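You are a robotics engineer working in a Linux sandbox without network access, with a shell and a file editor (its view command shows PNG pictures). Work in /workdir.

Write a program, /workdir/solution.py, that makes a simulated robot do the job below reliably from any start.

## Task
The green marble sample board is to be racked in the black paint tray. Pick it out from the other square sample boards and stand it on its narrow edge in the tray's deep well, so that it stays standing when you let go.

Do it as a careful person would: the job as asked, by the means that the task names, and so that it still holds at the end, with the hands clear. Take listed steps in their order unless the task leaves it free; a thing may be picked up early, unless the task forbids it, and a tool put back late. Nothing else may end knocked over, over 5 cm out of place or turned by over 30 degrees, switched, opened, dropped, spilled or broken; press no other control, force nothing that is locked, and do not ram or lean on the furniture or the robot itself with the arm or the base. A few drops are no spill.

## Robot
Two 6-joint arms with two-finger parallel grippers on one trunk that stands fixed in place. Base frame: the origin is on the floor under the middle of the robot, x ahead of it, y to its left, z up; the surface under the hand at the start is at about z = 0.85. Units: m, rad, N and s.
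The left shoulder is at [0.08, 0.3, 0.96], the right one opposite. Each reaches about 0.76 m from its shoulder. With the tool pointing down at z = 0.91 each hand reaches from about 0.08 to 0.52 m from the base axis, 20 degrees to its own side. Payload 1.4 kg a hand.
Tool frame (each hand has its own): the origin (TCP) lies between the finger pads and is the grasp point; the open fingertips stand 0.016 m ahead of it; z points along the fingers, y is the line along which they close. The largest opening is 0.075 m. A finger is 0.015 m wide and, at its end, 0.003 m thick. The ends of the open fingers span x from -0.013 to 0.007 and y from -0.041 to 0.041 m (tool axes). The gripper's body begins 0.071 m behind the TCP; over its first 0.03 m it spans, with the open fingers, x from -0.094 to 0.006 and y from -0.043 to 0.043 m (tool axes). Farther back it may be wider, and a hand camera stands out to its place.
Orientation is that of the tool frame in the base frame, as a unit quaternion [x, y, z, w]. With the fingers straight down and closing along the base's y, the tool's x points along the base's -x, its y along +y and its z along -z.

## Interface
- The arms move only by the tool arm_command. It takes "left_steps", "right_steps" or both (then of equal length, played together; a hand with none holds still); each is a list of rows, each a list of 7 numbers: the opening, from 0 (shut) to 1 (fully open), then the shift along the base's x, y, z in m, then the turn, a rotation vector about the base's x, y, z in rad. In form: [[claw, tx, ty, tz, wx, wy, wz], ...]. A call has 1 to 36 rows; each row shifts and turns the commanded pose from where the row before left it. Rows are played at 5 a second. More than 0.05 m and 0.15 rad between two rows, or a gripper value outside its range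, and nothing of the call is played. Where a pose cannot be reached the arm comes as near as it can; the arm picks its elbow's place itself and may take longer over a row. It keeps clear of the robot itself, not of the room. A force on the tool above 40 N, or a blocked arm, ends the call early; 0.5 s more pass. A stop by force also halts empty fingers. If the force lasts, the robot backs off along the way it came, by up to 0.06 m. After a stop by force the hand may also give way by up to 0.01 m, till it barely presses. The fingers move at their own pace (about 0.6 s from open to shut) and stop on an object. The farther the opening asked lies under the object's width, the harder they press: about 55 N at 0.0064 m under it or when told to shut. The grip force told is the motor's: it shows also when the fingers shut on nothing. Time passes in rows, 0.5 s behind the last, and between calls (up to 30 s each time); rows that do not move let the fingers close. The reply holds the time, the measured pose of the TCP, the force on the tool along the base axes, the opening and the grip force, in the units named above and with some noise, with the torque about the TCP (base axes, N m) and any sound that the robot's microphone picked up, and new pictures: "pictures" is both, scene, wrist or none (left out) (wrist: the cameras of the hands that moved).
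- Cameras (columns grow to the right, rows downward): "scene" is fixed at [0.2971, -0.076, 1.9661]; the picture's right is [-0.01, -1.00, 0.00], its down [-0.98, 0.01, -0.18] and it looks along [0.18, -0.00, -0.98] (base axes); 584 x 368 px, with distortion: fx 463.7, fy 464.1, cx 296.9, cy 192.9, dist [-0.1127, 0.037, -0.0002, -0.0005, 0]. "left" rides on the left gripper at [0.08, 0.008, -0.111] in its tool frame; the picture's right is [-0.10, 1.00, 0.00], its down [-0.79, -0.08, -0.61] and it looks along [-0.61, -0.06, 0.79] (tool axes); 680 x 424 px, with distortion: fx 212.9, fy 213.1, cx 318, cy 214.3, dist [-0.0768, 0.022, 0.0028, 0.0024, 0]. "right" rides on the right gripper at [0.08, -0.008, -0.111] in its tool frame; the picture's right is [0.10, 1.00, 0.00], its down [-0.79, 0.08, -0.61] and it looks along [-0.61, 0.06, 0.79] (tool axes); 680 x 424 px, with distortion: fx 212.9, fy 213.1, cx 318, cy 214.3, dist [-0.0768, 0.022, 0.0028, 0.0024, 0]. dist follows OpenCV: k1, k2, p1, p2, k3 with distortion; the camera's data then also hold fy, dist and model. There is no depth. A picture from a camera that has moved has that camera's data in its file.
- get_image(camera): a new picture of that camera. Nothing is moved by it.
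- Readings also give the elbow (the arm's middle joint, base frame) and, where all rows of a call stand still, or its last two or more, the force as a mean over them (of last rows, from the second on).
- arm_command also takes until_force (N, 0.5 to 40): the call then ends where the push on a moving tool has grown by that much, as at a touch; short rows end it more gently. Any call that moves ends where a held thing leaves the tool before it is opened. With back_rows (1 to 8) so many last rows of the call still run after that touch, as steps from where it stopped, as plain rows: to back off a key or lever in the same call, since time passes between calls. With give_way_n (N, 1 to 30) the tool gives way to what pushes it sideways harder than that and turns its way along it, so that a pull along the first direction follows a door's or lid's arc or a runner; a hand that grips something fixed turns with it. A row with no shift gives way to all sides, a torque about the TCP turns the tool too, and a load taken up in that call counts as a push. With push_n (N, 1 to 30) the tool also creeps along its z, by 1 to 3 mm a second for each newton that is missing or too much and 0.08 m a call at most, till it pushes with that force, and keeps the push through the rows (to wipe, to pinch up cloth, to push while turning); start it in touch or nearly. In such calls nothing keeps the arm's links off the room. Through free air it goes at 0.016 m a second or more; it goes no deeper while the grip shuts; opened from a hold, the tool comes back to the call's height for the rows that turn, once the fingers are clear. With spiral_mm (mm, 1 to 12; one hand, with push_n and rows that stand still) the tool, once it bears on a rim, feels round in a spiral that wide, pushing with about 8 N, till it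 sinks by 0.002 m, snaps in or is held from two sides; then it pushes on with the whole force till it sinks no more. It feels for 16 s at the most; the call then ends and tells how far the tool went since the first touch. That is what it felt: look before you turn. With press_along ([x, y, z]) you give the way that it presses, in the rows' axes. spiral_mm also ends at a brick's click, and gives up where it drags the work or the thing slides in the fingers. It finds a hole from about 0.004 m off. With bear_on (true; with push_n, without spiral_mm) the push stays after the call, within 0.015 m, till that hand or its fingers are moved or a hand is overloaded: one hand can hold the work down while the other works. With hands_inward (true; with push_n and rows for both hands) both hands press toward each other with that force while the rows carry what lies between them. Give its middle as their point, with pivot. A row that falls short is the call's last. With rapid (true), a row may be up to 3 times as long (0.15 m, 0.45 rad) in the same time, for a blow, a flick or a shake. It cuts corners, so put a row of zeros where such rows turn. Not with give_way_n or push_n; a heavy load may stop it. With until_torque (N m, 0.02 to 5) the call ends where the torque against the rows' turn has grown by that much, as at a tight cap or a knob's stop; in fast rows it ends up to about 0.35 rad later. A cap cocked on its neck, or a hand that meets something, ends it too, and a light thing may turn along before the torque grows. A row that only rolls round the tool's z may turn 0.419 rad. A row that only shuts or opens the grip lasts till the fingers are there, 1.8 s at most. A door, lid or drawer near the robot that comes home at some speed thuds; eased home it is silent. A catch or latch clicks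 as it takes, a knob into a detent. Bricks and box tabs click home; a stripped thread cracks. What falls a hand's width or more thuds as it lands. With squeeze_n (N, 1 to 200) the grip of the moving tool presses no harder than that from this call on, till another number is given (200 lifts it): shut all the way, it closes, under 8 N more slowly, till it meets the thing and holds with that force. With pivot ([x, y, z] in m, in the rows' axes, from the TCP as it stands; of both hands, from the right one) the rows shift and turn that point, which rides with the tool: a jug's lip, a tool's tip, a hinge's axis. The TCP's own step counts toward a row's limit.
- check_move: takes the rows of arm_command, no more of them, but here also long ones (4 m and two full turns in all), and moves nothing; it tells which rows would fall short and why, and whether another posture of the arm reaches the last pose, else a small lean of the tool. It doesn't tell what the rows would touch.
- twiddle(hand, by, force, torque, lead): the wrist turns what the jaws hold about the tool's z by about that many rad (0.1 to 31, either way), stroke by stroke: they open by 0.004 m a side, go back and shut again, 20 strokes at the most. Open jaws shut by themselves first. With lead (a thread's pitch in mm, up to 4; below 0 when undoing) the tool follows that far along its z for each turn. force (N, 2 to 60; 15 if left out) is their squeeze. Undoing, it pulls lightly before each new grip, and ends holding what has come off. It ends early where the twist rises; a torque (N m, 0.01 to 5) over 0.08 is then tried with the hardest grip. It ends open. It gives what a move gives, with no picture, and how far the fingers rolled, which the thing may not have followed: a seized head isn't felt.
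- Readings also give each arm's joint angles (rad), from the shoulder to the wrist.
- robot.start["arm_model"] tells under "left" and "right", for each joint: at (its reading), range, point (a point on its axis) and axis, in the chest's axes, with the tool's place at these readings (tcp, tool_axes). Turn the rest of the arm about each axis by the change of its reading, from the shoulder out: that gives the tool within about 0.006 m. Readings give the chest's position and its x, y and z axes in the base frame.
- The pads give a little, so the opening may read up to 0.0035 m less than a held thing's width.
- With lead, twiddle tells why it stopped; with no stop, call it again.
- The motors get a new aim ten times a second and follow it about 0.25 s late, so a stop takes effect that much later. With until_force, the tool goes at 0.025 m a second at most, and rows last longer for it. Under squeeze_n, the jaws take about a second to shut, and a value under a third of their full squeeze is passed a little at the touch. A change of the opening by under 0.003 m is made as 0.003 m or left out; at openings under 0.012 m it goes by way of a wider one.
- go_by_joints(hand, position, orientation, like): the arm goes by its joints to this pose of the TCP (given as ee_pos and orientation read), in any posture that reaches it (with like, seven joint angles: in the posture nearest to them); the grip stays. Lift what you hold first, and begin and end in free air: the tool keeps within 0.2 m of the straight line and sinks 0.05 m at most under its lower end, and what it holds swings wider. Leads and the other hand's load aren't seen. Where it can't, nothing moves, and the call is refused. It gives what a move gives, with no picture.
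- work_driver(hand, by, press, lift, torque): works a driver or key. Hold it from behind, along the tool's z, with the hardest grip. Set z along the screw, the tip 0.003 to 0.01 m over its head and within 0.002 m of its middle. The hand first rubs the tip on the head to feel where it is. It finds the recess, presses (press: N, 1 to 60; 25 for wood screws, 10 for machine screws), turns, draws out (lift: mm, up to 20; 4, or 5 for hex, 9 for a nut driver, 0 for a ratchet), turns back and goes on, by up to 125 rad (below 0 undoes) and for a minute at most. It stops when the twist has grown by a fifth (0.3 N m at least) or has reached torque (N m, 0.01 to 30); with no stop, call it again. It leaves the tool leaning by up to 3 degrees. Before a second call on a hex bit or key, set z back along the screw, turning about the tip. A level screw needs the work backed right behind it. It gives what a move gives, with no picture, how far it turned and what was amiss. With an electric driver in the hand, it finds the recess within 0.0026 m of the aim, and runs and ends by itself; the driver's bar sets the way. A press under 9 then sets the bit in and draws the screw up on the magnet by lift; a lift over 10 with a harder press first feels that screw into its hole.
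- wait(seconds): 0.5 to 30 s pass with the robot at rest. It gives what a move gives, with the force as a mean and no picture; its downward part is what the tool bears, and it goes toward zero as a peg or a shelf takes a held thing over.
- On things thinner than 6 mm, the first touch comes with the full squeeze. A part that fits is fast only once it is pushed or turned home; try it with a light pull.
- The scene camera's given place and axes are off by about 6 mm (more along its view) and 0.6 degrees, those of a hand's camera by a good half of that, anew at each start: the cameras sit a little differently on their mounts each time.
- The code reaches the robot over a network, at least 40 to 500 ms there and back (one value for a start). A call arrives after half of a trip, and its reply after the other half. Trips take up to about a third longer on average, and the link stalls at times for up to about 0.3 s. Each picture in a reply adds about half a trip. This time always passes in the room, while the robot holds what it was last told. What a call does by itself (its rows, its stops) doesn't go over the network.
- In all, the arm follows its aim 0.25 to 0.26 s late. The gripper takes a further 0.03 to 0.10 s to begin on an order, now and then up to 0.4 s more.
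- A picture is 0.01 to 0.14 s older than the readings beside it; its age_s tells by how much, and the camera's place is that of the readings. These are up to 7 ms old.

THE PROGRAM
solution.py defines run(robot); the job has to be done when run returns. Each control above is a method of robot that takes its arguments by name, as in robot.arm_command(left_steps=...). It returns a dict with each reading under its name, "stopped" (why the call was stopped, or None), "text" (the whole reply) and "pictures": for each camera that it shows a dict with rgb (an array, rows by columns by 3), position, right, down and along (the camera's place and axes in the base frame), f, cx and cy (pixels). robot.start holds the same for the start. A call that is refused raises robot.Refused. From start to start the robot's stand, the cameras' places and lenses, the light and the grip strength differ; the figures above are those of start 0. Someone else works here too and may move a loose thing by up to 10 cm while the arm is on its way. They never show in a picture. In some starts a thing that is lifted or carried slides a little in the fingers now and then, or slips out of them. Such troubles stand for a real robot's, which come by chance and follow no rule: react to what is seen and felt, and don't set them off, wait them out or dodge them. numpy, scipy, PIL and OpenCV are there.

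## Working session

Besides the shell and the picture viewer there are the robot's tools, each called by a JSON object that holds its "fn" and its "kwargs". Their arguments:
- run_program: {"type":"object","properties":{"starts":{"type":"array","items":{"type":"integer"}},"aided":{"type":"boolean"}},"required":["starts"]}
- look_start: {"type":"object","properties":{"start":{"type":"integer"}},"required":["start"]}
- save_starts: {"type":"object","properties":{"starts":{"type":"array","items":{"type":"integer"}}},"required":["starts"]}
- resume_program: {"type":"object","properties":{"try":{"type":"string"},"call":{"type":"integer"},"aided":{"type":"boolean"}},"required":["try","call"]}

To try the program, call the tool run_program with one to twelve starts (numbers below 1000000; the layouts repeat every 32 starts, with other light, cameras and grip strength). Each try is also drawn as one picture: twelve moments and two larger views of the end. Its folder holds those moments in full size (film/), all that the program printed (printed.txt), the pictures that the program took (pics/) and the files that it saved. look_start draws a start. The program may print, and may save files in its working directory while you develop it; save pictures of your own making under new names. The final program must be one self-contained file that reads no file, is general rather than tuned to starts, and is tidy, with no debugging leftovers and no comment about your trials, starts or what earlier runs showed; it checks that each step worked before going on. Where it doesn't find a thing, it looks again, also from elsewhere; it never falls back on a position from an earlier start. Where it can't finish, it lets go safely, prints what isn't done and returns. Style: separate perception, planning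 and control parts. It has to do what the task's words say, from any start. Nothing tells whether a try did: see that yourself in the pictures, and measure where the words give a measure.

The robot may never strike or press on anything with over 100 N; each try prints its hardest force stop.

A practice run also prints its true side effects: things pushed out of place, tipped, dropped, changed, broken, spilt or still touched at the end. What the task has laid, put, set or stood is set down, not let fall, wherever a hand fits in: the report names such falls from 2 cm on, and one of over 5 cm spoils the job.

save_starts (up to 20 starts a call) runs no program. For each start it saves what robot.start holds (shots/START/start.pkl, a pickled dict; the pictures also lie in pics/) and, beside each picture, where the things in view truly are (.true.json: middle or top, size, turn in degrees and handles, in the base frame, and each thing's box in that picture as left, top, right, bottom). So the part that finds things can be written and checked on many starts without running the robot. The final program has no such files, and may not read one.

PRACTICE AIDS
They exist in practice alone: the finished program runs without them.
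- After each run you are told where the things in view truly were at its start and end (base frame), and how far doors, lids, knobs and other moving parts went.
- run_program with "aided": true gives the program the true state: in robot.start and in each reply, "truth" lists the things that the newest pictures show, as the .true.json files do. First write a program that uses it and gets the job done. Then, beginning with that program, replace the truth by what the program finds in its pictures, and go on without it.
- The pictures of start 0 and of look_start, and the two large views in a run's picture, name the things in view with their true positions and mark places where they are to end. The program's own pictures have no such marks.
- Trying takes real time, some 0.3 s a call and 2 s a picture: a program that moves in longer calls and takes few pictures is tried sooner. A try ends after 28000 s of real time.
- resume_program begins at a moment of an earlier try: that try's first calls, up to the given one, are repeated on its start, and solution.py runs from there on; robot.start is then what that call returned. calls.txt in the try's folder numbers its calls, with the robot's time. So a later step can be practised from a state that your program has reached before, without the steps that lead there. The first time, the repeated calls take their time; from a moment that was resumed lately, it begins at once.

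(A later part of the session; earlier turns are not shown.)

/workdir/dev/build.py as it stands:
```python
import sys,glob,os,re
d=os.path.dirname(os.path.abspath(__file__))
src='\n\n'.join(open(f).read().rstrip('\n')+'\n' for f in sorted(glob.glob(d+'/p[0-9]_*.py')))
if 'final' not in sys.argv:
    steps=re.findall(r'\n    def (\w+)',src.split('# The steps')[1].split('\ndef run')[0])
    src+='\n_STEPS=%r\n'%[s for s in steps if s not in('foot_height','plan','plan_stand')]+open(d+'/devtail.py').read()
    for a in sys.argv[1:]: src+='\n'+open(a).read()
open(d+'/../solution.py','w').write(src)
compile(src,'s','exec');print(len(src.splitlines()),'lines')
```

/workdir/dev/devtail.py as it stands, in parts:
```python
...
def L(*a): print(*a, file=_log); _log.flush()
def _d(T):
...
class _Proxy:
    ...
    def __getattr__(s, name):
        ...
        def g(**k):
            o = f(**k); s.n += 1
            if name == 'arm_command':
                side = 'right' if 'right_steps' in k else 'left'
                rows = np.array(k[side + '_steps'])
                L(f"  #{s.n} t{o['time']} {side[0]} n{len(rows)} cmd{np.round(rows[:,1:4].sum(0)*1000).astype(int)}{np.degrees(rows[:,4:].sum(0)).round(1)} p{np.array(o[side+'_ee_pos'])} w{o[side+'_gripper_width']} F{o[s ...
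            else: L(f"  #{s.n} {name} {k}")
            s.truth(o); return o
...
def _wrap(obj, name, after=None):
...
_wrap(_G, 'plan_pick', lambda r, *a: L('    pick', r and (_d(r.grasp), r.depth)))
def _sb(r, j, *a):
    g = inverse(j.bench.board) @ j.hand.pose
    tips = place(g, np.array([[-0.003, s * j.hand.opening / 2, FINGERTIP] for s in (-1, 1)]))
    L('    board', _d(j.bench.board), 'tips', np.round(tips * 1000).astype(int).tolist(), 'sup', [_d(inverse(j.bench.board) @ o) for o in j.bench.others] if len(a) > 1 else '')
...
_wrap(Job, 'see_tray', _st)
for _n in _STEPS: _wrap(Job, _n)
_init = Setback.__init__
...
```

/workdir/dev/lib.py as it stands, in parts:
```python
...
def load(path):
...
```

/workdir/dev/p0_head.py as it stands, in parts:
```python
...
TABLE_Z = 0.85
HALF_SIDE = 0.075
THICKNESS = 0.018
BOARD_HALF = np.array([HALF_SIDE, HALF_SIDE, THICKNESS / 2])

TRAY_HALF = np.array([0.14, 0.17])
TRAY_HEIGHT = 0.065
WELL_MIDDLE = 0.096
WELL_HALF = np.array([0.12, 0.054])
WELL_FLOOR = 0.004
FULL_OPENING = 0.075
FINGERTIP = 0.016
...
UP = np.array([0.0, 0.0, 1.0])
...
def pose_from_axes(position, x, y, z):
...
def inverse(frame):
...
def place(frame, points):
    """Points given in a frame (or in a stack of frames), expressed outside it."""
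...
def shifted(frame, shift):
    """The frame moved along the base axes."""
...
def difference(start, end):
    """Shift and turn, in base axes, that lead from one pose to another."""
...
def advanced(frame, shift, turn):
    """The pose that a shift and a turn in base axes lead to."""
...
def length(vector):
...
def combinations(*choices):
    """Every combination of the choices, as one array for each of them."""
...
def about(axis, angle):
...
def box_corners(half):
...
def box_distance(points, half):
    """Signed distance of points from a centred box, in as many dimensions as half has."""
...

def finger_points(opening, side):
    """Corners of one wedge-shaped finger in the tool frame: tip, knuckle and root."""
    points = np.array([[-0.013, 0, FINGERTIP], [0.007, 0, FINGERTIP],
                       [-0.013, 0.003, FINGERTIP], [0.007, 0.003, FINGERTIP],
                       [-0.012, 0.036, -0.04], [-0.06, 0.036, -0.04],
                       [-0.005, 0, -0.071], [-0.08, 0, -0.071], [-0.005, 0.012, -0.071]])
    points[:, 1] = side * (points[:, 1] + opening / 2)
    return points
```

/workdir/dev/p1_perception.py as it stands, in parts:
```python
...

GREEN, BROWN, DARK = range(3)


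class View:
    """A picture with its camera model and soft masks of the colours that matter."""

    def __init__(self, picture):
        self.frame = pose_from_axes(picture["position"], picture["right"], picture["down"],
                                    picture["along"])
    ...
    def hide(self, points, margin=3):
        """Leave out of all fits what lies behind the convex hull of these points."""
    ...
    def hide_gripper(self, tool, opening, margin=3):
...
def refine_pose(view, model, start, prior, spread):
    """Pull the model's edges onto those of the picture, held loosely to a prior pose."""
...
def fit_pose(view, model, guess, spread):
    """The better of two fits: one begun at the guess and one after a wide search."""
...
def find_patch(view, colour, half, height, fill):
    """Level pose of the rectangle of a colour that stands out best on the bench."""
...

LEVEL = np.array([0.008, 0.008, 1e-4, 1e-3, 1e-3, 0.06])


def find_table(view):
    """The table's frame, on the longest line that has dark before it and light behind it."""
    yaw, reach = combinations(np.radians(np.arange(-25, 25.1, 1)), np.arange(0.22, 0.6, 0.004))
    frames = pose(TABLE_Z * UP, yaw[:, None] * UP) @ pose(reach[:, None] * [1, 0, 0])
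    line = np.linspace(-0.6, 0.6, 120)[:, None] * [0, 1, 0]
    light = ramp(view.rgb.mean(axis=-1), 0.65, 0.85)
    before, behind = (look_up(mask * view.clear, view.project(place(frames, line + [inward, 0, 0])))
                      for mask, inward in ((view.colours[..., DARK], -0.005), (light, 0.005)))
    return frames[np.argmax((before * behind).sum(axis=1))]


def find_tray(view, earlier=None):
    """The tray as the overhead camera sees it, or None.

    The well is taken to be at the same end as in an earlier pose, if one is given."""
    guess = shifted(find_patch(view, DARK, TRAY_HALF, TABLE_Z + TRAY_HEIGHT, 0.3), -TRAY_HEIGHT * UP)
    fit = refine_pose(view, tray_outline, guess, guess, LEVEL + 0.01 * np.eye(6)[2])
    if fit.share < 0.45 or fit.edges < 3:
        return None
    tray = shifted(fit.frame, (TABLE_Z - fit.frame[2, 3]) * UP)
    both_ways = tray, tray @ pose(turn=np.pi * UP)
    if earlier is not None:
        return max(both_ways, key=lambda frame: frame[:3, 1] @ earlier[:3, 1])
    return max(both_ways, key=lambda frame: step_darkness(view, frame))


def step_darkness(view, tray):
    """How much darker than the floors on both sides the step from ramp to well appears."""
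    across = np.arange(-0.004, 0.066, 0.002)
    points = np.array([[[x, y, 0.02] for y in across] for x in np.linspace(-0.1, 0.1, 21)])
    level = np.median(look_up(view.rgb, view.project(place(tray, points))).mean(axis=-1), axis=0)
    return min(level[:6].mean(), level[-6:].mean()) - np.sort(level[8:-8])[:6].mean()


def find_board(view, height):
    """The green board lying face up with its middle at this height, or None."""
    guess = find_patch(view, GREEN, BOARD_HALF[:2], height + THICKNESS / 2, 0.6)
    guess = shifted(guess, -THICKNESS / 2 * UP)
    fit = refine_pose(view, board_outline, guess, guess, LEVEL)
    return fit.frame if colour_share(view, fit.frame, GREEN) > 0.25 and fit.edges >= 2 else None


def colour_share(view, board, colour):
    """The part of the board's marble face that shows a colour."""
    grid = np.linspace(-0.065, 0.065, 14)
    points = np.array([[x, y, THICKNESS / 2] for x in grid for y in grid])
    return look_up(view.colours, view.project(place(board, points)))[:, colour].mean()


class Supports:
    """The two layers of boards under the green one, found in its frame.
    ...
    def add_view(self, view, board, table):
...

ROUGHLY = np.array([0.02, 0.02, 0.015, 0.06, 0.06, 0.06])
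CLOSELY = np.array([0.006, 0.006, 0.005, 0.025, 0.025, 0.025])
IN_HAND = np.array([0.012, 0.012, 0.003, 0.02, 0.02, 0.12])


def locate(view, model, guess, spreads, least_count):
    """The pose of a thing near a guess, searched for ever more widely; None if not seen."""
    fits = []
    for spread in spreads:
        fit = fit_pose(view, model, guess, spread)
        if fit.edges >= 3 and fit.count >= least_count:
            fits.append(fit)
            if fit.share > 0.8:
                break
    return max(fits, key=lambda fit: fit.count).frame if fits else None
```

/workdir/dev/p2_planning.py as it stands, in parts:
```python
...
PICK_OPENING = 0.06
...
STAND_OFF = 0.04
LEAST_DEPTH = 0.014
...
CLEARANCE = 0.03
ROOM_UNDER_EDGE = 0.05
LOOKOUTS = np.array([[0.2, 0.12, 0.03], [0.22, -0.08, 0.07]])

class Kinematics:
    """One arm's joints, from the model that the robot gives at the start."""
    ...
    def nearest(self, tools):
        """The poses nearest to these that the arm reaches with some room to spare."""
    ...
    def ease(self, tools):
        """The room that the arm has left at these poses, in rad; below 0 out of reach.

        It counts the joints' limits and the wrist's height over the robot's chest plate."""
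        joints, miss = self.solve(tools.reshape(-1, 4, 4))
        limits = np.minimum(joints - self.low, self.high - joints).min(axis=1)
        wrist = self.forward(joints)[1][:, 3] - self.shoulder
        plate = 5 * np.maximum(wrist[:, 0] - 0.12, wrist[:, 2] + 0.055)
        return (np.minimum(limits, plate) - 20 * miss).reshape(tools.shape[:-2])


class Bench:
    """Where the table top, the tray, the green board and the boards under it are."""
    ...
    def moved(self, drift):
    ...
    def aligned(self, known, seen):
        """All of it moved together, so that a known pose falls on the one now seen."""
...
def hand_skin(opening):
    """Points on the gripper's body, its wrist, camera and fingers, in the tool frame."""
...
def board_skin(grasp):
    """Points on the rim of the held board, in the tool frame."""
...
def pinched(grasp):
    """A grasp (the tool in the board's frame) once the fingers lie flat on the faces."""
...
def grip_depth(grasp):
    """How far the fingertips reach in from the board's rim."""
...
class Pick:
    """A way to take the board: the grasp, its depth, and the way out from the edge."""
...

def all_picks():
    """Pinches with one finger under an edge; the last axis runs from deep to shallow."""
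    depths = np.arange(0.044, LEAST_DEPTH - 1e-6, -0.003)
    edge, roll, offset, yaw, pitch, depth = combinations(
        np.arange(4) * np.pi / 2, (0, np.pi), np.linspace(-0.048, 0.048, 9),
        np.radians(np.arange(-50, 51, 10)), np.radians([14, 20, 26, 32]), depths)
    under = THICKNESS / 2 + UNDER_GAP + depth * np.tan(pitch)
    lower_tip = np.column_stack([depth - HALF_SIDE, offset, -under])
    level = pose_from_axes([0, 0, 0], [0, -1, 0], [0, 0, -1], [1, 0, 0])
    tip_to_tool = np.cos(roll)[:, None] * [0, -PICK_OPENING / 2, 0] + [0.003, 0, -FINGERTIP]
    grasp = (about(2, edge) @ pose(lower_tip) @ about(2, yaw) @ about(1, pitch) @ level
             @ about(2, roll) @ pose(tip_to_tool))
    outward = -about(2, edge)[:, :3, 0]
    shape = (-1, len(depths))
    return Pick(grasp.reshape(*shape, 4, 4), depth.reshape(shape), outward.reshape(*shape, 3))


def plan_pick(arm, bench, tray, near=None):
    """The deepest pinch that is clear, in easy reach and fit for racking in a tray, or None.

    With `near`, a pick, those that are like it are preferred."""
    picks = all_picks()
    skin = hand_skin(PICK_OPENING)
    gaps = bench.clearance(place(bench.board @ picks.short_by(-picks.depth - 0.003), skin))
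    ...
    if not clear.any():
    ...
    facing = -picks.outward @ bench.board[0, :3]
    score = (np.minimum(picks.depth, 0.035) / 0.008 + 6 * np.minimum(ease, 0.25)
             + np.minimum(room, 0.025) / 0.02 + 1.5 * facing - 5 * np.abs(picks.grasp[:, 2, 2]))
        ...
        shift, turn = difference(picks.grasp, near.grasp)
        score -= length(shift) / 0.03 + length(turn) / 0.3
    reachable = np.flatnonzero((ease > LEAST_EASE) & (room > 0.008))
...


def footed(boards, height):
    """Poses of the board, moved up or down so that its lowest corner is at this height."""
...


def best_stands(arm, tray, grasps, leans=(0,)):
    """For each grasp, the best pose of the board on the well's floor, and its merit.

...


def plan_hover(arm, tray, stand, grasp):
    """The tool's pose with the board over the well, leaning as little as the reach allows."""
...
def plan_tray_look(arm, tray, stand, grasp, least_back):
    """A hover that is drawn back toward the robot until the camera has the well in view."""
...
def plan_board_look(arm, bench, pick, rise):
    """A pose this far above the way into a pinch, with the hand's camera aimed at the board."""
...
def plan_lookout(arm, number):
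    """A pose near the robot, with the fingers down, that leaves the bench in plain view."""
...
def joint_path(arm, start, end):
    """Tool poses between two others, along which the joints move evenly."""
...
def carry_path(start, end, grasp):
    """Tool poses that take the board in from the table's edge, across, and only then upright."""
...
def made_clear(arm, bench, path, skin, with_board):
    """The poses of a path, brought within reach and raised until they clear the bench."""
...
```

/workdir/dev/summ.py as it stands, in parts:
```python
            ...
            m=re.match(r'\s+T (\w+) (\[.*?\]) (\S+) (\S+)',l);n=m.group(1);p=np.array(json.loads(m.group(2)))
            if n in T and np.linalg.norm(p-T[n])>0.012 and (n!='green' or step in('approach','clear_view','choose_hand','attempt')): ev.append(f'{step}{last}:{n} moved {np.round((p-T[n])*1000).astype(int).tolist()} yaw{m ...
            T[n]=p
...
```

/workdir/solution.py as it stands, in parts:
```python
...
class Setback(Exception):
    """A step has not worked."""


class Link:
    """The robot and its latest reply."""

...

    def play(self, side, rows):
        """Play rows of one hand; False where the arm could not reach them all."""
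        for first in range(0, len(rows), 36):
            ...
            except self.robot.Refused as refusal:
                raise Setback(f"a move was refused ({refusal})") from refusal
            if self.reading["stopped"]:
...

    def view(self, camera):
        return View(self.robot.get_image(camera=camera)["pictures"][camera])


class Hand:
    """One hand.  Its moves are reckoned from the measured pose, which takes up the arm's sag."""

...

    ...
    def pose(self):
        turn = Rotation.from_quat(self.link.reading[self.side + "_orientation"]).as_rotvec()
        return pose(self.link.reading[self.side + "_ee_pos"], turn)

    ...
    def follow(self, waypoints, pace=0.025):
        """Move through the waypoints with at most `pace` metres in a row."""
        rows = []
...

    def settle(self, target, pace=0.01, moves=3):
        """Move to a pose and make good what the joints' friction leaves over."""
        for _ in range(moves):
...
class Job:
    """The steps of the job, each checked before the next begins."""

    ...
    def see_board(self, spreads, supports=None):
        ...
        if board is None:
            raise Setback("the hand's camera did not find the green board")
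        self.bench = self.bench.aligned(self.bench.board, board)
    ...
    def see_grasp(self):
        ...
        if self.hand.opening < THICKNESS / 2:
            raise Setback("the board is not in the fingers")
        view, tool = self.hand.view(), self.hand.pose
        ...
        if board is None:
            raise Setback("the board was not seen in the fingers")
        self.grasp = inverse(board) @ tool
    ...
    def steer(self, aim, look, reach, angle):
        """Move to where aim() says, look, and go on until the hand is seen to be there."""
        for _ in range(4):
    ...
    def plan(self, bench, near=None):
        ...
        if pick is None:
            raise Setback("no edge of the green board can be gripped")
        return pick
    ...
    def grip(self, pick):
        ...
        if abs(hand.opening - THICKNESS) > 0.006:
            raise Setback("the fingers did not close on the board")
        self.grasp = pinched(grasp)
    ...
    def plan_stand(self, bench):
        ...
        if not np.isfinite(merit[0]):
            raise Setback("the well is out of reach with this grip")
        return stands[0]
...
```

```bash
cd /workdir/dev; python3 - <<'E'
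s=open('p2_planning.py').read()
s=s.replace("np.minimum(picks.depth, 0.035) / 0.008","np.minimum(picks.depth, 0.033) / 0.005")
s=s.replace("score -= length(shift) / 0.03 + length(turn) / 0.3","score -= length(shift) / 0.06 + length(turn) / 0.5")
open('p2_planning.py','w').write(s)
E
python3 t_plan.py 2>/dev/null | cut -c1-190 | sed 's/\] \[.*yaw[-0-9]* pitch14 |/] |/'
```

```text
0 [0.51  0.1   0.895] [ 0.6  -0.3   0.85] ['[ 280 -420  990] yaw-9 pitchnan', '[ 316 -215 1028] yaw16 pitch86']
  [0, 0, 0] | [-49 -55  11] yaw30 pitch14 0.032 0.3 | [0.    0.079] yaw-0 pitch60 0.61 | yaw-0 pitch53 0.43 | back 0.0 yaw-0 pitch53 4.1
  [0.1, 0, 0.02] | [-51 -51  11] yaw40 pitch14 0.032 0.51 | [0.    0.079] yaw0 pitch40 0.95 | yaw0 pitch33 0.75 | back 0.03 yaw0 pitch40 3.7
  [0.07, 0.07, 0.02] | [-51 -51  11] yaw40 pitch14 0.032 0.51 | [0.    0.079] yaw0 pitch40 0.96 | yaw0 pitch33 0.82 | back 0.03 yaw0 pitch40 3.8
  [0, 0.1, 0] | [-49 -55  11] yaw30 pitch14 0.032 0.3 | [-0.018  0.079] yaw-0 pitch60 0.52 | yaw-0 pitch53 0.3 | back 0.0 yaw-0 pitch53 3.8
  [-0.06, 0.07, -0.02] | [-39  -1   0] yaw30 pitch32 0.032 0.6 | [0.    0.079] yaw-0 pitch60 0.67 | yaw-0 pitch60 0.15 | back 0.0 yaw-0 pitch60 3.5
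  [0.07, -0.07, 0.025] | [-54 -52  12] yaw50 pitch14 0.029 0.56 | [0.    0.079] yaw0 pitch50 0.67 | yaw0 pitch43 0.46 | back 0.03 yaw0 pitch50 3.8
2 [0.46  0.25  0.895] [ 0.55 -0.15  0.85] ['[ 280 -420  990] yaw-17 pitch90', '[ 316 -216 1028] yaw16 pitch86']
  [0, 0, 0] | [-49 -55  11] yaw30 pitch14 0.032 0.32 | [0.    0.079] yaw-0 pitch60 0.5 | yaw-0 pitch53 0.26 | back 0.0 yaw-0 pitch53 4.3
  [0.1, 0, 0.02] | [-51 -51  11] yaw40 pitch14 0.032 0.36 | [0.    0.079] yaw0 pitch40 0.85 | yaw0 pitch33 0.58 | back 0.03 yaw0 pitch40 4.3
  [0.07, 0.07, 0.02] | [-49 -56  12] yaw50 pitch14 0.029 0.3 | [-0.018  0.079] yaw-0 pitch40 0.79 | yaw-0 pitch33 0.55 | back 0.03 yaw-0 pitch40 4.1
  [0, 0.1, 0] | [-52 -50  11] yaw30 pitch14 0.032 0.31 | [0.    0.079] yaw0 pitch30 0.84 | yaw0 pitch30 0.83 | back 0.08 yaw0 pitch30 3.8
  [-0.06, 0.07, -0.02] | [-39  -1   0] yaw30 pitch32 0.032 0.62 | [-0.018  0.079] yaw-0 pitch60 0.49 | yaw-0 pitch53 0.15 | back 0.0 yaw-0 pitch53 3.3
  [0.07, -0.07, 0.025] | [-47 -56  11] yaw40 pitch14 0.032 0.3 | [0.    0.079] yaw-0 pitch50 0.71 | yaw-0 pitch43 0.52 | back 0.0 yaw-0 pitch43 4.2
5 [0.41  0.1   0.895] [ 0.5  -0.3   0.85] ['[ 280 -420  990] yaw80 pitch90', '[ 316 -215 1028] yaw16 pitch86']
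  [0, 0, 0] | [-47 -54  10] yaw20 pitch14 0.035 0.33 | [0.    0.079] yaw-0 pitch70 0.51 | yaw-0 pitch63 0.3 | back 0.0 yaw-0 pitch63 4.7
  [0.1, 0, 0.02] | [-49 -55  11] yaw30 pitch14 0.032 0.31 | [0.    0.079] yaw-0 pitch60 0.52 | yaw-0 pitch53 0.3 | back 0.0 yaw-0 pitch53 4.2
  [0.07, 0.07, 0.02] | [-49 -55  11] yaw30 pitch14 0.032 0.31 | [0.    0.079] yaw-0 pitch60 0.52 | yaw-0 pitch53 0.29 | back 0.0 yaw-0 pitch53 3.9
  [0, 0.1, 0] | [-49 -55  11] yaw30 pitch14 0.032 0.31 | [0.    0.079] yaw-0 pitch60 0.67 | yaw-0 pitch60 0.26 | back 0.0 yaw-0 pitch60 3.8
  [-0.06, 0.07, -0.02] | [-40  10   0] yaw20 pitch32 0.032 0.64 | [0.    0.079] yaw-0 pitch70 0.56 | yaw-0 pitch70 0.15 | back 0.0 yaw-0 pitch70 3.7
  [0.07, -0.07, 0.025] | [-49 -55  11] yaw30 pitch14 0.032 0.31 | [0.    0.079] yaw-0 pitch60 0.61 | yaw-0 pitch53 0.41 | back 0.0 yaw-0 pitch53 4.5
```

```bash
cd /workdir/dev; cat > p3_control.py <<'E'
# ======================================================================================
# Control
# ======================================================================================

ATTEMPTS = 5
LONGEST_CALL = 36


class Setback(Exception):
    """A step has not worked."""


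class Link:
    """The robot and its latest reply."""

    def __init__(self, robot):
        self.robot, self.reading = robot, robot.start

    def play(self, side, rows):
        """Play rows of one hand; False where the arm could not reach them all."""
        for first in range(0, len(rows), LONGEST_CALL):
            steps = {side + "_steps": rows[first:first + LONGEST_CALL]}
            try:
                self.reading = self.robot.arm_command(**steps)
            except self.robot.Refused as refusal:
                raise Setback(f"a move was refused ({refusal})") from refusal
            if self.reading["stopped"]:
                raise Setback(f"a move was {self.reading['stopped']}")
            if any("out of reach" in key for key in self.reading):
                return False
        return True

    def view(self, camera):
        return View(self.robot.get_image(camera=camera)["pictures"][camera])


class Hand:
    """One hand.  Its moves are reckoned from the measured pose, which takes up the arm's sag."""

    def __init__(self, link, side):
        self.link, self.side = link, side
        self.arm = Kinematics(link.reading, side)
        self.claw = 1.0

    @property
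    def pose(self):
        turn = Rotation.from_quat(self.link.reading[self.side + "_orientation"]).as_rotvec()
        return pose(self.link.reading[self.side + "_ee_pos"], turn)

    @property
    def opening(self):
        return self.link.reading[self.side + "_gripper_width"]

    @property
    def holds_board(self):
        return self.claw == 0 and abs(self.opening - THICKNESS) < 0.006

    def is_at(self, target, reach, angle):
        shift, turn = difference(self.pose, target)
        return length(shift) < reach and length(turn) < angle

    def follow(self, waypoints, pace=0.025):
        """Move through the waypoints with at most `pace` metres in a row."""
        rows = []
        for start, end in zip([self.pose, *waypoints], waypoints):
            shift, turn = difference(start, end)
            count = int(max(length(shift), length(turn) / 5) / pace) + 1
            rows += [[self.claw, *(shift / count).tolist(), *(turn / count).tolist()]] * count
        return self.link.play(self.side, rows)

    def settle(self, target, pace=0.01, moves=3):
        """Move to a pose and make good what the joints' friction leaves over."""
        for _ in range(moves):
            if self.is_at(target, 0.0015, 0.012) or not self.follow([target], pace):
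                return

    def steer(self, aim, look, reach, angle):
        """Move to where aim() says, look, and go on until the hand is seen to be there."""
        for _ in range(4):
            self.settle(aim())
            look()
            if self.is_at(aim(), reach, angle):
                return

    def travel(self, target, bench):
        """Take the empty hand to a pose, above the things on the bench if they are known."""
        path = joint_path(self.arm, self.pose, target)
        if bench is not None:
            path = made_clear(self.arm, bench, path, hand_skin(self.opening), with_board=True)
        self.follow([*path, target], 0.03)
        if not self.is_at(target, 0.04, 0.2):
            raise Setback("the arm did not get to its place")

    def back_out(self, distance):
        self.follow([self.pose @ pose([0, 0, -distance])], 0.012)

    def set_opening(self, *openings):
        claws = [opening / FULL_OPENING for opening in openings]
        self.claw = claws[-1]
        self.link.play(self.side, [[claw, 0, 0, 0, 0, 0, 0] for claw in claws])

    def open_by_degrees(self, opening):
        """Let go so slowly that the board comes to rest while the fingers still guide it."""
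        gaps = (0.003, 0.003, 0.003, 0.007, 0.007, 0.012, 0.012, 0.02, 0.035)
        self.set_opening(*(THICKNESS + gap for gap in gaps), opening)

    def view(self):
        """The picture of this hand's camera, with the gripper left out."""
        view = self.link.view(self.side)
        view.hide_gripper(self.pose, self.opening)
        return view


class Scene:
    """What is known of the bench, and the looks that keep it up to date.

    The arm's readings drift against the room by centimetres and degrees, so the bench is
    kept twice: `overhead` as found from afar, `bench` as the working hand last saw it."""

    def __init__(self, link, hands):
        self.link, self.hands = link, hands
        self.overhead = None
        self.bench = None
        self.drift = np.eye(4)
        self.grasp = None
        self.has_fallen = False

    def overhead_view(self):
        view = self.link.view("scene")
        for hand in self.hands:
            view.hide(place(hand.pose, hand_skin(hand.opening)), 4)
        return view

    def survey(self):
        """Find the tray and the board, with the hands' cameras too if need be; True if found."""
        view = self.overhead_view()
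        known = self.overhead or Bench(find_table(view), None, None)
        tray = board = None
        for look, spread in [(lambda: view, LEVEL), *((hand.view, ROUGHLY) for hand in self.hands)]:
            view = look()
            if tray is None:
                tray = find_tray(view, spread, known.tray)
            if board is None and tray is not None and known.board is not None:
                board = find_standing_board(view, tray)
            if board is None:
                board = find_lying_board(view, spread, self.has_fallen)
            if tray is not None and board is not None:
                self.overhead = Bench(known.table, tray, board, known.others)
                return True
        return False

    def look_for_changes(self, with_board):
        """Take in what has been moved meanwhile, as far as the arms leave it in view."""
        view = self.overhead_view()
        tray = find_tray(view, LEVEL, self.overhead.tray)
        board = find_lying_board(view, LEVEL, self.has_fallen) if with_board else None
        if tray is not None:
            self.overhead.tray = tray
        if board is not None:
            self.overhead.board = board

    def at_well(self):
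        """The bench as the hand is likely to find it at the well: the height's drift holds."""
        spot = self.overhead.board
        bench = self.overhead.moved(pose((self.drift @ spot - spot)[2, 3] * UP))
        bench.others = [self.drift @ other for other in self.overhead.others]
        return bench

    def see_board(self, hand, spreads, supports=None):
        view = hand.view()
        board = locate(view, board_outline, self.bench.board, spreads, 60)
        if board is None:
            raise Setback("the hand's camera did not find the green board")
        self.drift = board @ inverse(self.overhead.board)
        if supports:
            supports.add_view(view, board, self.drift @ self.overhead.table)
            self.overhead.others = [self.overhead.board @ frame for frame in supports.frames]
        self.bench = self.overhead.moved(self.drift)

    def see_fallen_board(self, hand):
        self.bench = self.overhead.moved(self.drift)
        board = locate_fallen(hand.view(), self.bench.board, self.bench.table)
        if board is None:
            raise Setback("the hand's camera did not find the fallen board")
        self.bench.board, self.overhead.board = board, inverse(self.drift) @ board

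    def see_grasp(self, hand):
        """Check that the board is held, and how; gives the view without it and the gripper."""
        if not hand.holds_board:
            raise Setback("the board is not in the fingers")
        view, tool = self.link.view(hand.side), hand.pose
        board = locate(view, board_outline, tool @ inverse(self.grasp), (IN_HAND, 2 * IN_HAND), 40)
        if board is None:
            raise Setback("the board was not seen in the fingers")
        self.grasp = inverse(board) @ tool
        view.hide_gripper(tool, hand.opening)
        view.hide(place(board, box_corners(BOARD_HALF)))
        return view

    def see_tray(self, view, spreads):
        """Align the bench with the tray in a view of the hand's camera; True if it was found."""
        tray = locate(view, tray_outline, self.bench.tray, spreads, 50)
        if tray is not None:
            self.bench = self.bench.aligned(self.bench.tray, tray)
        return tray is not None

    def held_in_tray(self, hand):
        """The pose of the held board in the tray's frame."""
        return inverse(self.bench.tray) @ hand.pose @ inverse(self.grasp)


class Job:
    """The steps of the job, each checked before the next begins."""

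    def __init__(self, robot):
        link = Link(robot)
        self.hands = [Hand(link, side) for side in ("left", "right")]
        self.scene = Scene(link, self.hands)
        self.hand = None
        self.taken_at = None

    def attempt(self, number):
        """Do the job from whatever state an earlier attempt has left."""
        scene = self.scene
        if not (self.hand and self.hand.holds_board):
            self.withdraw()
            self.look_over_bench()
            standing = is_racked(inverse(scene.overhead.tray) @ scene.overhead.board)
            if standing and not scene.has_fallen:
                return
            self.grip(self.approach_standing() if standing else self.approach_lying())
            self.lift()
        self.carry(least_back=min(0.05 * number, 0.1))
        self.release(self.lower())
        self.confirm()

    def give_up(self):
        """Leave the board lying and the hands clear, as far as that can be done."""
        for step in (self.put_back, self.withdraw):
            try:
                step()
            except Setback as setback:
                print(f"While letting go, {setback}.")

    # The steps

    def withdraw(self):
        """Let go of whatever the fingers touch and draw them clear of it."""
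        if self.scene.grasp is not None:
            self.scene.grasp, self.scene.has_fallen = None, True
        for hand in [self.hand] if self.hand else self.hands:
            if hand.claw == 0 and hand.opening > THICKNESS / 2:
                hand.open_by_degrees(FULL_OPENING)
            hand.back_out(0.09)

    def look_over_bench(self):
        """Find the things, from another place if need be, and choose the hand nearer the tray."""
        for number in range(len(LOOKOUTS)):
            for hand in self.hands:
                hand.travel(plan_lookout(hand.arm, number), self.scene.overhead)
            if self.scene.survey():
                tray = self.scene.overhead.tray[:3, 3]
                self.hand = min(self.hands, key=lambda hand: length(hand.arm.shoulder - tray))
                return
        raise Setback("the tray or the green board was not found")

    def choose_pick(self, bench, near=None):
        pick = plan_pick(self.hand.arm, bench, self.scene.at_well().tray, near)
        if pick is None:
            raise Setback("no edge of the green board can be gripped")
        return pick

    def choose_stand(self, tray):
        """How to stand the board; if the well is out of reach with this grip, it goes back."""
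        leans = np.radians([0, 5, -5, 10, -10])
        stands, merit = best_stands(self.hand.arm, tray, self.scene.grasp[None], leans)
        if not np.isfinite(merit[0]):
            self.put_back()
            raise Setback("the well is out of reach with this grip")
        return stands[0]

    def go_to_board(self):
        """Bring the hand's camera before the board; gives the pick that seems likely from afar."""
        hand, scene = self.hand, self.scene
        hand.set_opening(PICK_OPENING)
        for _ in range(3):
            bench = scene.overhead
            before = bench.board
            pick = self.choose_pick(Bench(bench.table, bench.tray, before))
            hand.travel(plan_board_look(hand.arm, bench, pick, 0.09), bench)
            scene.look_for_changes(with_board=True)
            if length(difference(before, bench.board)[0]) < 0.015:
                break
        return pick

    def approach_lying(self):
        """Look at the board and under it from ever closer, and choose the pick."""
        hand, scene = self.hand, self.scene
        pick = self.go_to_board()
        supports = None if scene.has_fallen else Supports()
        if supports:
            scene.bench = scene.overhead.moved(scene.drift)
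            scene.see_board(hand, (ROUGHLY, 1.5 * ROUGHLY), supports)
        else:
            scene.see_fallen_board(hand)
            pick = self.choose_pick(scene.bench)
        for _ in range(3):
            above, low = (plan_board_look(hand.arm, scene.bench, pick, rise) for rise in (0.07, 0.025))
            if not hand.is_at(above, 0.06, 0.6):
                hand.travel(above, scene.bench)
            hand.follow([above, low], 0.015)
            scene.see_board(hand, (CLOSELY, ROUGHLY), supports)
            pick = self.choose_pick(scene.bench, pick)
            if hand.is_at(scene.bench.board @ pick.short_by(STAND_OFF), 0.09, 1.0):
                return pick
        raise Setback("no way to grip the green board held good on a closer look")

    def approach_standing(self):
        """Come to a board that has slipped into the well upright, to set it down anew."""
        hand, scene = self.hand, self.scene
        hand.set_opening(PICK_OPENING)
        scene.bench = scene.at_well()
        pick = plan_top_pick(hand.arm, scene.bench.board)
        hand.travel(hand.arm.nearest(scene.bench.board @ pick.grasp @ pose([[0, 0, -0.12]]))[0], scene.bench)
        scene.see_board(hand, (ROUGHLY, 1.5 * ROUGHLY))
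        return pick

    def grip(self, pick):
        hand, scene = self.hand, self.scene

        def look():
            scene.see_board(hand, (CLOSELY, ROUGHLY))

        def short_by(gap):
            return scene.bench.board @ pick.short_by(gap)

        hand.follow([shifted(short_by(STAND_OFF), 0.02 * UP), short_by(0.025)], 0.012)
        look()
        hand.steer(lambda: short_by(0.008), look, 0.003, 0.03)
        if not hand.is_at(short_by(0.008), 0.007, 0.07):
            raise Setback("the fingers could not be brought into line with the board")
        hand.settle(scene.bench.board @ pick.grasp, 0.006, moves=2)
        look()
        grasp = inverse(scene.bench.board) @ hand.pose
        if grip_depth(grasp) < LEAST_DEPTH - 0.004:
            raise Setback("the fingers did not get far enough round the board")
        open_at = hand.pose
        hand.set_opening(0, 0)
        if not hand.holds_board:
            raise Setback("the fingers did not close on the board")
        scene.grasp, self.taken_at = pinched(grasp), (open_at, hand.pose)

    def lift(self):
        """Raise the board; the first move goes farther, as the arm sags under the load."""
        hand = self.hand
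        target = shifted(hand.pose, CLEARANCE * UP)
        hand.follow([shifted(target, CLEARANCE * UP)], 0.012)
        hand.settle(target, moves=1)
        self.scene.see_grasp(hand)

    def carry_along(self, path):
        """Take the board along a path in parts, so that the changing sag is made good."""
        hand, scene = self.hand, self.scene
        skin = np.vstack([hand_skin(THICKNESS), board_skin(scene.grasp)])
        path = made_clear(hand.arm, scene.bench, path, skin, with_board=False)
        for part in np.array_split(path, 3):
            hand.follow(list(part))

    def carry(self, least_back):
        """Bring the board upright to where the hand's camera sees the well, and find it there."""
        hand, scene = self.hand, self.scene
        for _ in range(3):
            scene.look_for_changes(with_board=False)
            scene.bench = scene.at_well()
            stand = self.choose_stand(scene.bench.tray)
            target = plan_tray_look(hand.arm, scene.bench.tray, stand, scene.grasp, least_back)
            if hand.is_at(target, 0.04, 0.3):
                break
            self.carry_along(carry_path(hand.pose, target, scene.grasp))
        view = scene.see_grasp(hand)
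        if not scene.see_tray(view, (ROUGHLY, 1.5 * ROUGHLY)):
            elsewhere = find_tray(view, ROUGHLY, scene.overhead.tray)
            if elsewhere is not None:
                scene.overhead.tray = elsewhere
            raise Setback("the tray is not where it was last seen")

    def lower(self):
        """Set the board on the well's floor; gives the pose that was aimed at."""
        hand, scene = self.hand, self.scene
        stand = self.choose_stand(scene.bench.tray)

        def height():
            return foot_height(scene.held_in_tray(hand))

        def look():
            if not scene.see_tray(scene.see_grasp(hand), (CLOSELY, ROUGHLY)) and height() > 0.025:
                raise Setback("the hand's camera lost sight of the tray")

        def above(rise):
            return scene.bench.tray @ shifted(stand, rise * UP) @ scene.grasp

        hand.follow([plan_hover(hand.arm, scene.bench.tray, stand, scene.grasp), above(0.055)], 0.012)
        look()
        hand.steer(lambda: above(0.015), look, 0.006, 0.045)
        hand.follow([above(-0.012)], 0.004)
        look()
        for _ in range(3):
            if height() < 0.004 and will_stand(scene.held_in_tray(hand)):
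                break
            hand.follow([above(-0.003)], 0.004)
            look()
        if height() > 0.008 or not will_stand(scene.held_in_tray(hand)):
            raise Setback("the board did not come down upright on the well's floor")
        return stand

    def release(self, stand):
        hand, scene = self.hand, self.scene
        away = plan_tray_look(hand.arm, scene.bench.tray, stand, scene.grasp, 0.1)
        scene.bench.board = hand.pose @ inverse(scene.grasp)
        hand.open_by_degrees(FULL_OPENING)
        scene.grasp, scene.has_fallen = None, False
        hand.back_out(0.05)
        hand.follow([away], 0.012)

    def confirm(self):
        """See, with the hand clear, that the board stands in the well by itself."""
        scene = self.scene
        view = self.hand.view()
        board = locate(view, board_outline, scene.bench.board, (CLOSELY, ROUGHLY), 50)
        if board is not None:
            view.hide(place(board, box_corners(BOARD_HALF)))
            scene.see_tray(view, (CLOSELY, ROUGHLY))
        if board is None or not is_racked(inverse(scene.bench.tray) @ board):
            raise Setback("the board was not seen standing in the well")

    def put_back(self):
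        """Lay the held board down where it was taken from."""
        hand, scene = self.hand, self.scene
        if not (hand and hand.holds_board):
            return
        open_at, shut_at = self.taken_at
        scene.bench = scene.at_well()
        self.carry_along(carry_path(shut_at, hand.pose, scene.grasp)[::-1])
        hand.settle(shifted(shut_at, 0.015 * UP))
        hand.follow([shifted(shut_at, -0.01 * UP)], 0.004)
        hand.open_by_degrees(PICK_OPENING)
        scene.grasp = None
        hand.settle(open_at, 0.004)


def run(robot):
    job = Job(robot)
    for number in range(ATTEMPTS):
        try:
            job.attempt(number)
        except Setback as setback:
            print(f"Attempt {number + 1}: {setback}.")
        else:
            print("Done: the green board stands on its edge in the tray's well.")
            return
    job.give_up()
    print("Not done: the green board has not been stood in the tray's well.")
E
python3 - <<'E'
s=open('p1_perception.py').read()
old=s[s.index('LEVEL = np.array'):s.index('def find_table')]
s=s.replace(old,'')
old=s[s.index('def find_tray'):s.index('def step_darkness')]
new='''def find_tray(view, spread, earlier=None):
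    """The tray, wherever it stands on the table, or None.

    The well is taken to be at the same end as in an earlier pose, if one is given."""
    guess = levelled(find_patch(view, DARK, TRAY_HALF, TABLE_Z + TRAY_HEIGHT, 0.3), TABLE_Z)
    fit = refine_pose(view, tray_outline, guess, guess, np.maximum(spread, 0.01 * np.eye(6)[2]))
    if fit.share < 0.45 or fit.edges < 3:
        return None
    both_ways = fit.frame, fit.frame @ about(2, np.pi)
    if earlier is not None:
        tray = max(both_ways, key=lambda frame: frame[:3, 1] @ earlier[:3, 1])
    else:
        tray = max(both_ways, key=lambda frame: step_darkness(view, frame))
    return levelled(tray, TABLE_Z)


'''
s=s.replace(old,new)
old=s[s.index('def find_board'):s.index('def colour_share')]
new='''def find_lying_board(view, spread, either_way_up):
    """The green board as if it lay level on top of the stack, or None."""
    faces = [(GREEN, 0.25, 0), (BROWN, 0.7, np.pi)]
    for colour, least_share, flip in faces if either_way_up else faces[:1]:
        patch = find_patch(view, colour, BOARD_HALF[:2], STACK_TOP, 0.6)
        guess = levelled(patch, STACK_TOP - THICKNESS / 2) @ about(0, flip)
        fit = refine_pose(view, board_outline, guess, guess, spread)
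        upright = fit.frame @ about(0, flip)
        if fit.edges >= 2 and colour_share(view, upright, colour) > least_share:
            return levelled(upright, STACK_TOP - THICKNESS / 2) @ about(0, flip)
    return None


def find_standing_board(view, tray):
    """The board if it stands on its edge in the well, else None."""
    top = TABLE_Z + WELL_FLOOR + 2 * HALF_SIDE
    patch = shifted(find_patch(view, BROWN, BOARD_HALF[1:], top, 0.6), -HALF_SIDE * UP)
    spread = [0.008, 0.001, 0.008, 0.01, 0.06, 0.01]
    guesses = [patch @ about(0, side * np.pi / 2) for side in (-1, 1)]
    fit = max((fit_pose(view, board_outline, guess, spread) for guess in guesses),
              key=lambda fit: fit.count)
    found = fit.share > 0.5 and fit.edges >= 3 and is_racked(inverse(tray) @ fit.frame)
    return fit.frame if found else None


'''
s=s.replace(old,new)
old=s[s.index('\n\n\nROUGHLY = '):s.index('def locate')]
s=s.replace(old,'\n')
s=s.replace("GREEN, BROWN, DARK = range(3)\n",'''GREEN, BROWN, DARK = range(3)

# How far a guess may be off: shifts and turns along the axes of the thing that is sought.
LEVEL = np.array([0.008, 0.008, 1e-4, 1e-3, 1e-3, 0.06])
ROUGHLY = np.array([0.02, 0.02, 0.015, 0.06, 0.06, 0.06])
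CLOSELY = np.array([0.006, 0.006, 0.005, 0.025, 0.025, 0.025])
IN_HAND = np.array([0.012, 0.012, 0.003, 0.02, 0.02, 0.12])
''')
s+='''

def locate_fallen(view, guess, table):
    """The pose of a board near a guess that lies level or leans any way; None if not seen."""
    board = inverse(table) @ guess
    leaning = [advanced(board, 0, 0.25 * np.array([np.cos(way), np.sin(way), 0]))
               for way in np.arange(6) * np.pi / 3]
    guesses = [footed(board, 2 * THICKNESS), *(footed(frame, 0) for frame in [board, *leaning])]
    fit = max((fit_pose(view, board_outline, table @ frame, ROUGHLY * [1, 1, 0.7, 2, 2, 2])
               for frame in guesses), key=lambda fit: fit.count)
    return fit.frame if fit.edges >= 4 and fit.share > 0.6 else None


def foot_height(board):
    """How far a board, given in the tray's frame, is above the well's floor."""
    return place(board, box_corners(BOARD_HALF))[:, 2].min() - WELL_FLOOR


def is_over_well(board):
    """Whether the lower edge of an upright board, given in the tray's frame, is within the well."""
    corners = place(board, box_corners(BOARD_HALF))
    foot = corners[np.argsort(corners[:, 2])[:4]] - [0, WELL_MIDDLE, 0]
    return box_distance(foot, WELL_HALF).max() < 0.008


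def will_stand(board):
    """Whether a board, given in the tray's frame, is so upright that it may be let go."""
    return is_over_well(board) and abs(board[2, 2]) < 0.06 and np.abs(board[2, :2]).min() < 0.22


def is_racked(board):
    """Whether a board, given in the tray's frame, is seen to stand on the well's floor."""
    return is_over_well(board) and abs(board[2, 2]) < 0.12 and abs(foot_height(board)) < 0.02
'''
open('p1_perception.py','w').write(s)

p=open('p2_planning.py').read()
blk=p[p.index('def footed'):p.index('def best_stands')]
p=p.replace(blk,'')
p=p.replace("def all_picks():\n","def all_picks(face_up):\n")
p=p.replace('''    grasp = (about(2, edge) @ pose(lower_tip) @''','''    side = about(0, 0 if face_up else np.pi) @ about(2, edge)
    grasp = (side @ pose(lower_tip) @''')
p=p.replace("outward = -about(2, edge)[:, :3, 0]","outward = -side[:, :3, 0]")
p=p.replace("picks = all_picks()","picks = all_picks(bench.board[2, 2] > 0)")
p=p.replace('''def best_stands(''','''def plan_top_pick(arm, board):
    """The pinch from above, near a corner, that is easiest to reach on a standing board."""
    depth = 0.03
    edge, roll, offset, yaw = combinations(np.arange(4) * np.pi / 2, (0, np.pi), (-0.04, 0, 0.04),
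                                           np.radians(np.arange(-50, 51, 10)))
    tip = np.column_stack([np.full(len(edge), depth - HALF_SIDE), offset, np.zeros(len(edge))])
    grasp = (about(2, edge) @ pose(tip) @ about(2, yaw) @ FLAT_PINCH @ about(2, roll)
             @ pose([0.003, 0, -FINGERTIP]))
    picks = Pick(grasp, np.full(len(edge), depth), -about(2, edge)[:, :3, 0])
    tools = board @ np.array([picks.grasp, picks.short_by(STAND_OFF + 0.02)])
    usable = (picks.outward @ board[2, :3] > 0.7) & (tools[0, :, 2, 0] < 0.2)
    score = np.minimum(arm.ease(tools).min(axis=0), 0.25) - 0.1 * np.abs(yaw) - tools[0, :, 0, 3]
    return picks[np.argmax(np.where(usable, score, -np.inf))]


def best_stands(''')
p=p.replace("    level = pose_from_axes([0, 0, 0], [0, -1, 0], [0, 0, -1], [1, 0, 0])\n","").replace("about(1, pitch) @ level","about(1, pitch) @ FLAT_PINCH")
p=p.replace("LOOKOUTS = ","FLAT_PINCH = pose_from_axes([0, 0, 0], [0, -1, 0], [0, 0, -1], [1, 0, 0])\nLOOKOUTS = ")
open('p2_planning.py','w').write(p)

h=open('p0_head.py').read()
h=h.replace("def finger_points",'''def levelled(frame, height):
    """The frame with its z axis set upright and its origin at this height."""
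    return pose([*frame[:2, 3], height], np.arctan2(frame[1, 0], frame[0, 0]) * UP)


'''+blk+"def finger_points")
h=h.replace("\nTRAY_HALF =","STACK_TOP = TABLE_Z + 3 * THICKNESS\n\nTRAY_HALF =")
open('p0_head.py','w').write(h)

d=open('devtail.py').read()
old=d[d.index("def _sb(r, j, *a):"):d.index("for _n in _STEPS")]
new='''def _sb(r, j, hand, *a):
    g = inverse(j.bench.board) @ hand.pose
    tips = place(g, np.array([[-0.003, s * hand.opening / 2, FINGERTIP] for s in (-1, 1)]))
    L('    board', _d(j.bench.board), 'tips', np.round(tips * 1000).astype(int).tolist(), 'sup', [_d(inverse(j.bench.board) @ o) for o in j.bench.others] if len(a) != 1 else '')
_wrap(Scene, 'see_board', _sb)
_wrap(Scene, 'see_fallen_board', _sb)
_H = []
def _sg(r, j, hand):
    _H[:] = [hand]; L('    grasp', _d(j.grasp), f'depth {grip_depth(j.grasp):.4f}', 'board', _d(hand.pose @ inverse(j.grasp)))
_wrap(Scene, 'see_grasp', _sg)
def _st(r, j, *a, **k):
    if j.grasp is None: return
    b = j.held_in_tray(_H[0])
    L('    tray', r, _d(j.bench.tray), 'board in tray', np.round(b[:3, 3] * 1000).astype(int), 'tilts', np.degrees(np.arcsin(b[2, :3])).round(1), f'foot {foot_height(b):.4f}')
_wrap(Scene, 'see_tray', _st)
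_wrap(_G, 'find_lying_board', lambda r, *a: L('    scene board', _d(r)))
_wrap(_G, 'find_standing_board', lambda r, *a: L('    scene standing', _d(r)))
_wrap(_G, 'is_racked', lambda r, b: L('    racked', r, np.round(b[:3, 3] * 1000).astype(int), np.degrees(np.arcsin(np.clip(b[2, :3],-1,1))).round(1)))
_wrap(Job, 'choose_stand', lambda r, *a: L('    stand', _d(r)))
'''
d=d.replace(old,new); open('devtail.py','w').write(d)
b=open('build.py').read().replace("('foot_height','plan','plan_stand')","('choose_pick','choose_stand','carry_along')"); open('build.py','w').write(b)
m=open('summ.py').read().replace("('approach','clear_view','choose_hand','attempt')","('go_to_board','look_over_bench','withdraw')"); open('summ.py','w').write(m)
E
python3 build.py; python3 -m pyflakes ../solution.py 2>&1 | head
```

```text
1419 lines
python3.13: No module named pyflakes
```

{"fn": "run_program", "kwargs": {"starts": [54,55,70,71,72,73], "aided": true}}

```text
start 54: the program ran to its end; ended at 78 s after 44 calls; force stops 0; side effects: none; picture: runs/015_start54/film.png
truly, at the start (base frame, m): green marble sample middle [0.41, 0.15, 0.895], turned -90.0 degrees; paint tray middle [0.5, -0.25, 0.882], turned -90.0 degrees; white marble sample middle [0.44, 0.15, 0.877], turned -75.0 degrees; black marble sample middle [0.45, 0.15, 0.859], turned -90.0 degrees; long stirring stick middle [0.67, 0.45, 0.854], turned -90.0 degrees; rough sample board middle [0.58, 0.64, 0.859], turned -90.0 degrees
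truly, at the end (base frame, m): green marble sample middle [0.497, -0.154, 0.929], turned -180.0 degrees; paint tray middle [0.5, -0.25, 0.882], turned -90.0 degrees; white marble sample middle [0.442, 0.15, 0.877], turned -74.0 degrees; black marble sample middle [0.45, 0.15, 0.859], turned -90.0 degrees; rough sample board middle [0.58, 0.64, 0.859], turned -90.0 degrees; long stirring stick middle [0.67, 0.45, 0.854], turned -90.0 degrees
Done: the green board stands on its edge in the tray's well.

start 55: the program ran to its end; ended at 73 s after 48 calls; force stops 0; side effects: none; picture: runs/015_start55/film.png
truly, at the start (base frame, m): green marble sample middle [0.46, 0.1, 0.895], turned -90.0 degrees; paint tray middle [0.55, -0.3, 0.882], turned -90.0 degrees; white marble sample middle [0.49, 0.1, 0.877], turned -75.0 degrees; black marble sample middle [0.5, 0.1, 0.859], turned -90.0 degrees; long stirring stick middle [0.72, 0.4, 0.854], turned -90.0 degrees; rough sample board middle [0.63, 0.59, 0.859], turned -90.0 degrees
truly, at the end (base frame, m): green marble sample middle [0.582, -0.121, 0.929], turned 179.0 degrees; paint tray middle [0.609, -0.218, 0.882], turned -90.0 degrees; white marble sample middle [0.49, 0.1, 0.877], turned -75.0 degrees; black marble sample middle [0.5, 0.1, 0.859], turned -90.0 degrees; rough sample board middle [0.63, 0.59, 0.859], turned -90.0 degrees
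Done: the green board stands on its edge in the tray's well.

start 70: the program ran to its end; ended at 74 s after 43 calls; force stops 0; side effects: none; picture: runs/015_start70/film.png
truly, at the start (base frame, m): green marble sample middle [0.41, 0.15, 0.895], turned -90.0 degrees; paint tray middle [0.5, -0.25, 0.882], turned -90.0 degrees; white marble sample middle [0.44, 0.15, 0.877], turned -75.0 degrees; black marble sample middle [0.45, 0.15, 0.859], turned -90.0 degrees; long stirring stick middle [0.67, 0.45, 0.854], turned -90.0 degrees; rough sample board middle [0.58, 0.64, 0.859], turned -90.0 degrees
truly, at the end (base frame, m): green marble sample middle [0.499, -0.151, 0.929], turned -180.0 degrees; paint tray middle [0.5, -0.25, 0.882], turned -90.0 degrees; white marble sample middle [0.441, 0.15, 0.877], turned -75.0 degrees; black marble sample middle [0.45, 0.15, 0.859], turned -90.0 degrees; rough sample board middle [0.58, 0.64, 0.859], turned -90.0 degrees; long stirring stick middle [0.67, 0.45, 0.854], turned -90.0 degrees
Done: the green board stands on its edge in the tray's well.

start 71: the program ran to its end; ended at 70 s after 43 calls; force stops 0; side effects: none; picture: runs/015_start71/film.png
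truly, at the start (base frame, m): green marble sample middle [0.51, 0.1, 0.895], turned -90.0 degrees; paint tray middle [0.6, -0.3, 0.882], turned -90.0 degrees; white marble sample middle [0.54, 0.1, 0.877], turned -75.0 degrees; black marble sample middle [0.55, 0.1, 0.859], turned -90.0 degrees; long stirring stick middle [0.77, 0.4, 0.854], turned -90.0 degrees; rough sample board middle [0.68, 0.59, 0.859], turned -90.0 degrees
truly, at the end (base frame, m): green marble sample middle [0.572, -0.109, 0.929], turned -180.0 degrees; paint tray middle [0.574, -0.205, 0.882], turned -90.0 degrees; white marble sample middle [0.541, 0.1, 0.877], turned -74.0 degrees; black marble sample middle [0.55, 0.1, 0.859], turned -90.0 degrees
Done: the green board stands on its edge in the tray's well.

start 72: the program ran to its end; ended at 75 s after 46 calls; force stops 0; side effects: none; picture: runs/015_start72/film.png
truly, at the start (base frame, m): green marble sample middle [0.41, 0.2, 0.895], turned -90.0 degrees; paint tray middle [0.5, -0.2, 0.882], turned -90.0 degrees; white marble sample middle [0.44, 0.2, 0.877], turned -75.0 degrees; black marble sample middle [0.45, 0.2, 0.859], turned -90.0 degrees; long stirring stick middle [0.67, 0.5, 0.854], turned -90.0 degrees; rough sample board middle [0.58, 0.69, 0.859], turned -90.0 degrees
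truly, at the end (base frame, m): green marble sample middle [0.501, -0.103, 0.929], turned 180.0 degrees; paint tray middle [0.5, -0.2, 0.882], turned -90.0 degrees; white marble sample middle [0.44, 0.2, 0.877], turned -75.0 degrees; black marble sample middle [0.45, 0.2, 0.859], turned -90.0 degrees; long stirring stick middle [0.67, 0.5, 0.854], turned -90.0 degrees; rough sample board middle [0.58, 0.69, 0.859], turned -90.0 degrees
Done: the green board stands on its edge in the tray's well.

start 73: the program ran to its end; ended at 79 s after 51 calls; force stops 0; side effects: none; picture: runs/015_start73/film.png
truly, at the start (base frame, m): green marble sample middle [0.46, 0.25, 0.895], turned -90.0 degrees; paint tray middle [0.55, -0.15, 0.882], turned -90.0 degrees; white marble sample middle [0.49, 0.25, 0.877], turned -75.0 degrees; black marble sample middle [0.5, 0.25, 0.859], turned -90.0 degrees
truly, at the end (base frame, m): green marble sample middle [0.547, -0.05, 0.929], turned -180.0 degrees; paint tray middle [0.551, -0.149, 0.882], turned -90.0 degrees; white marble sample middle [0.494, 0.251, 0.877], turned -73.0 degrees; black marble sample middle [0.5, 0.25, 0.859], turned -90.0 degrees
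Done: the green board stands on its edge in the tray's well.
```

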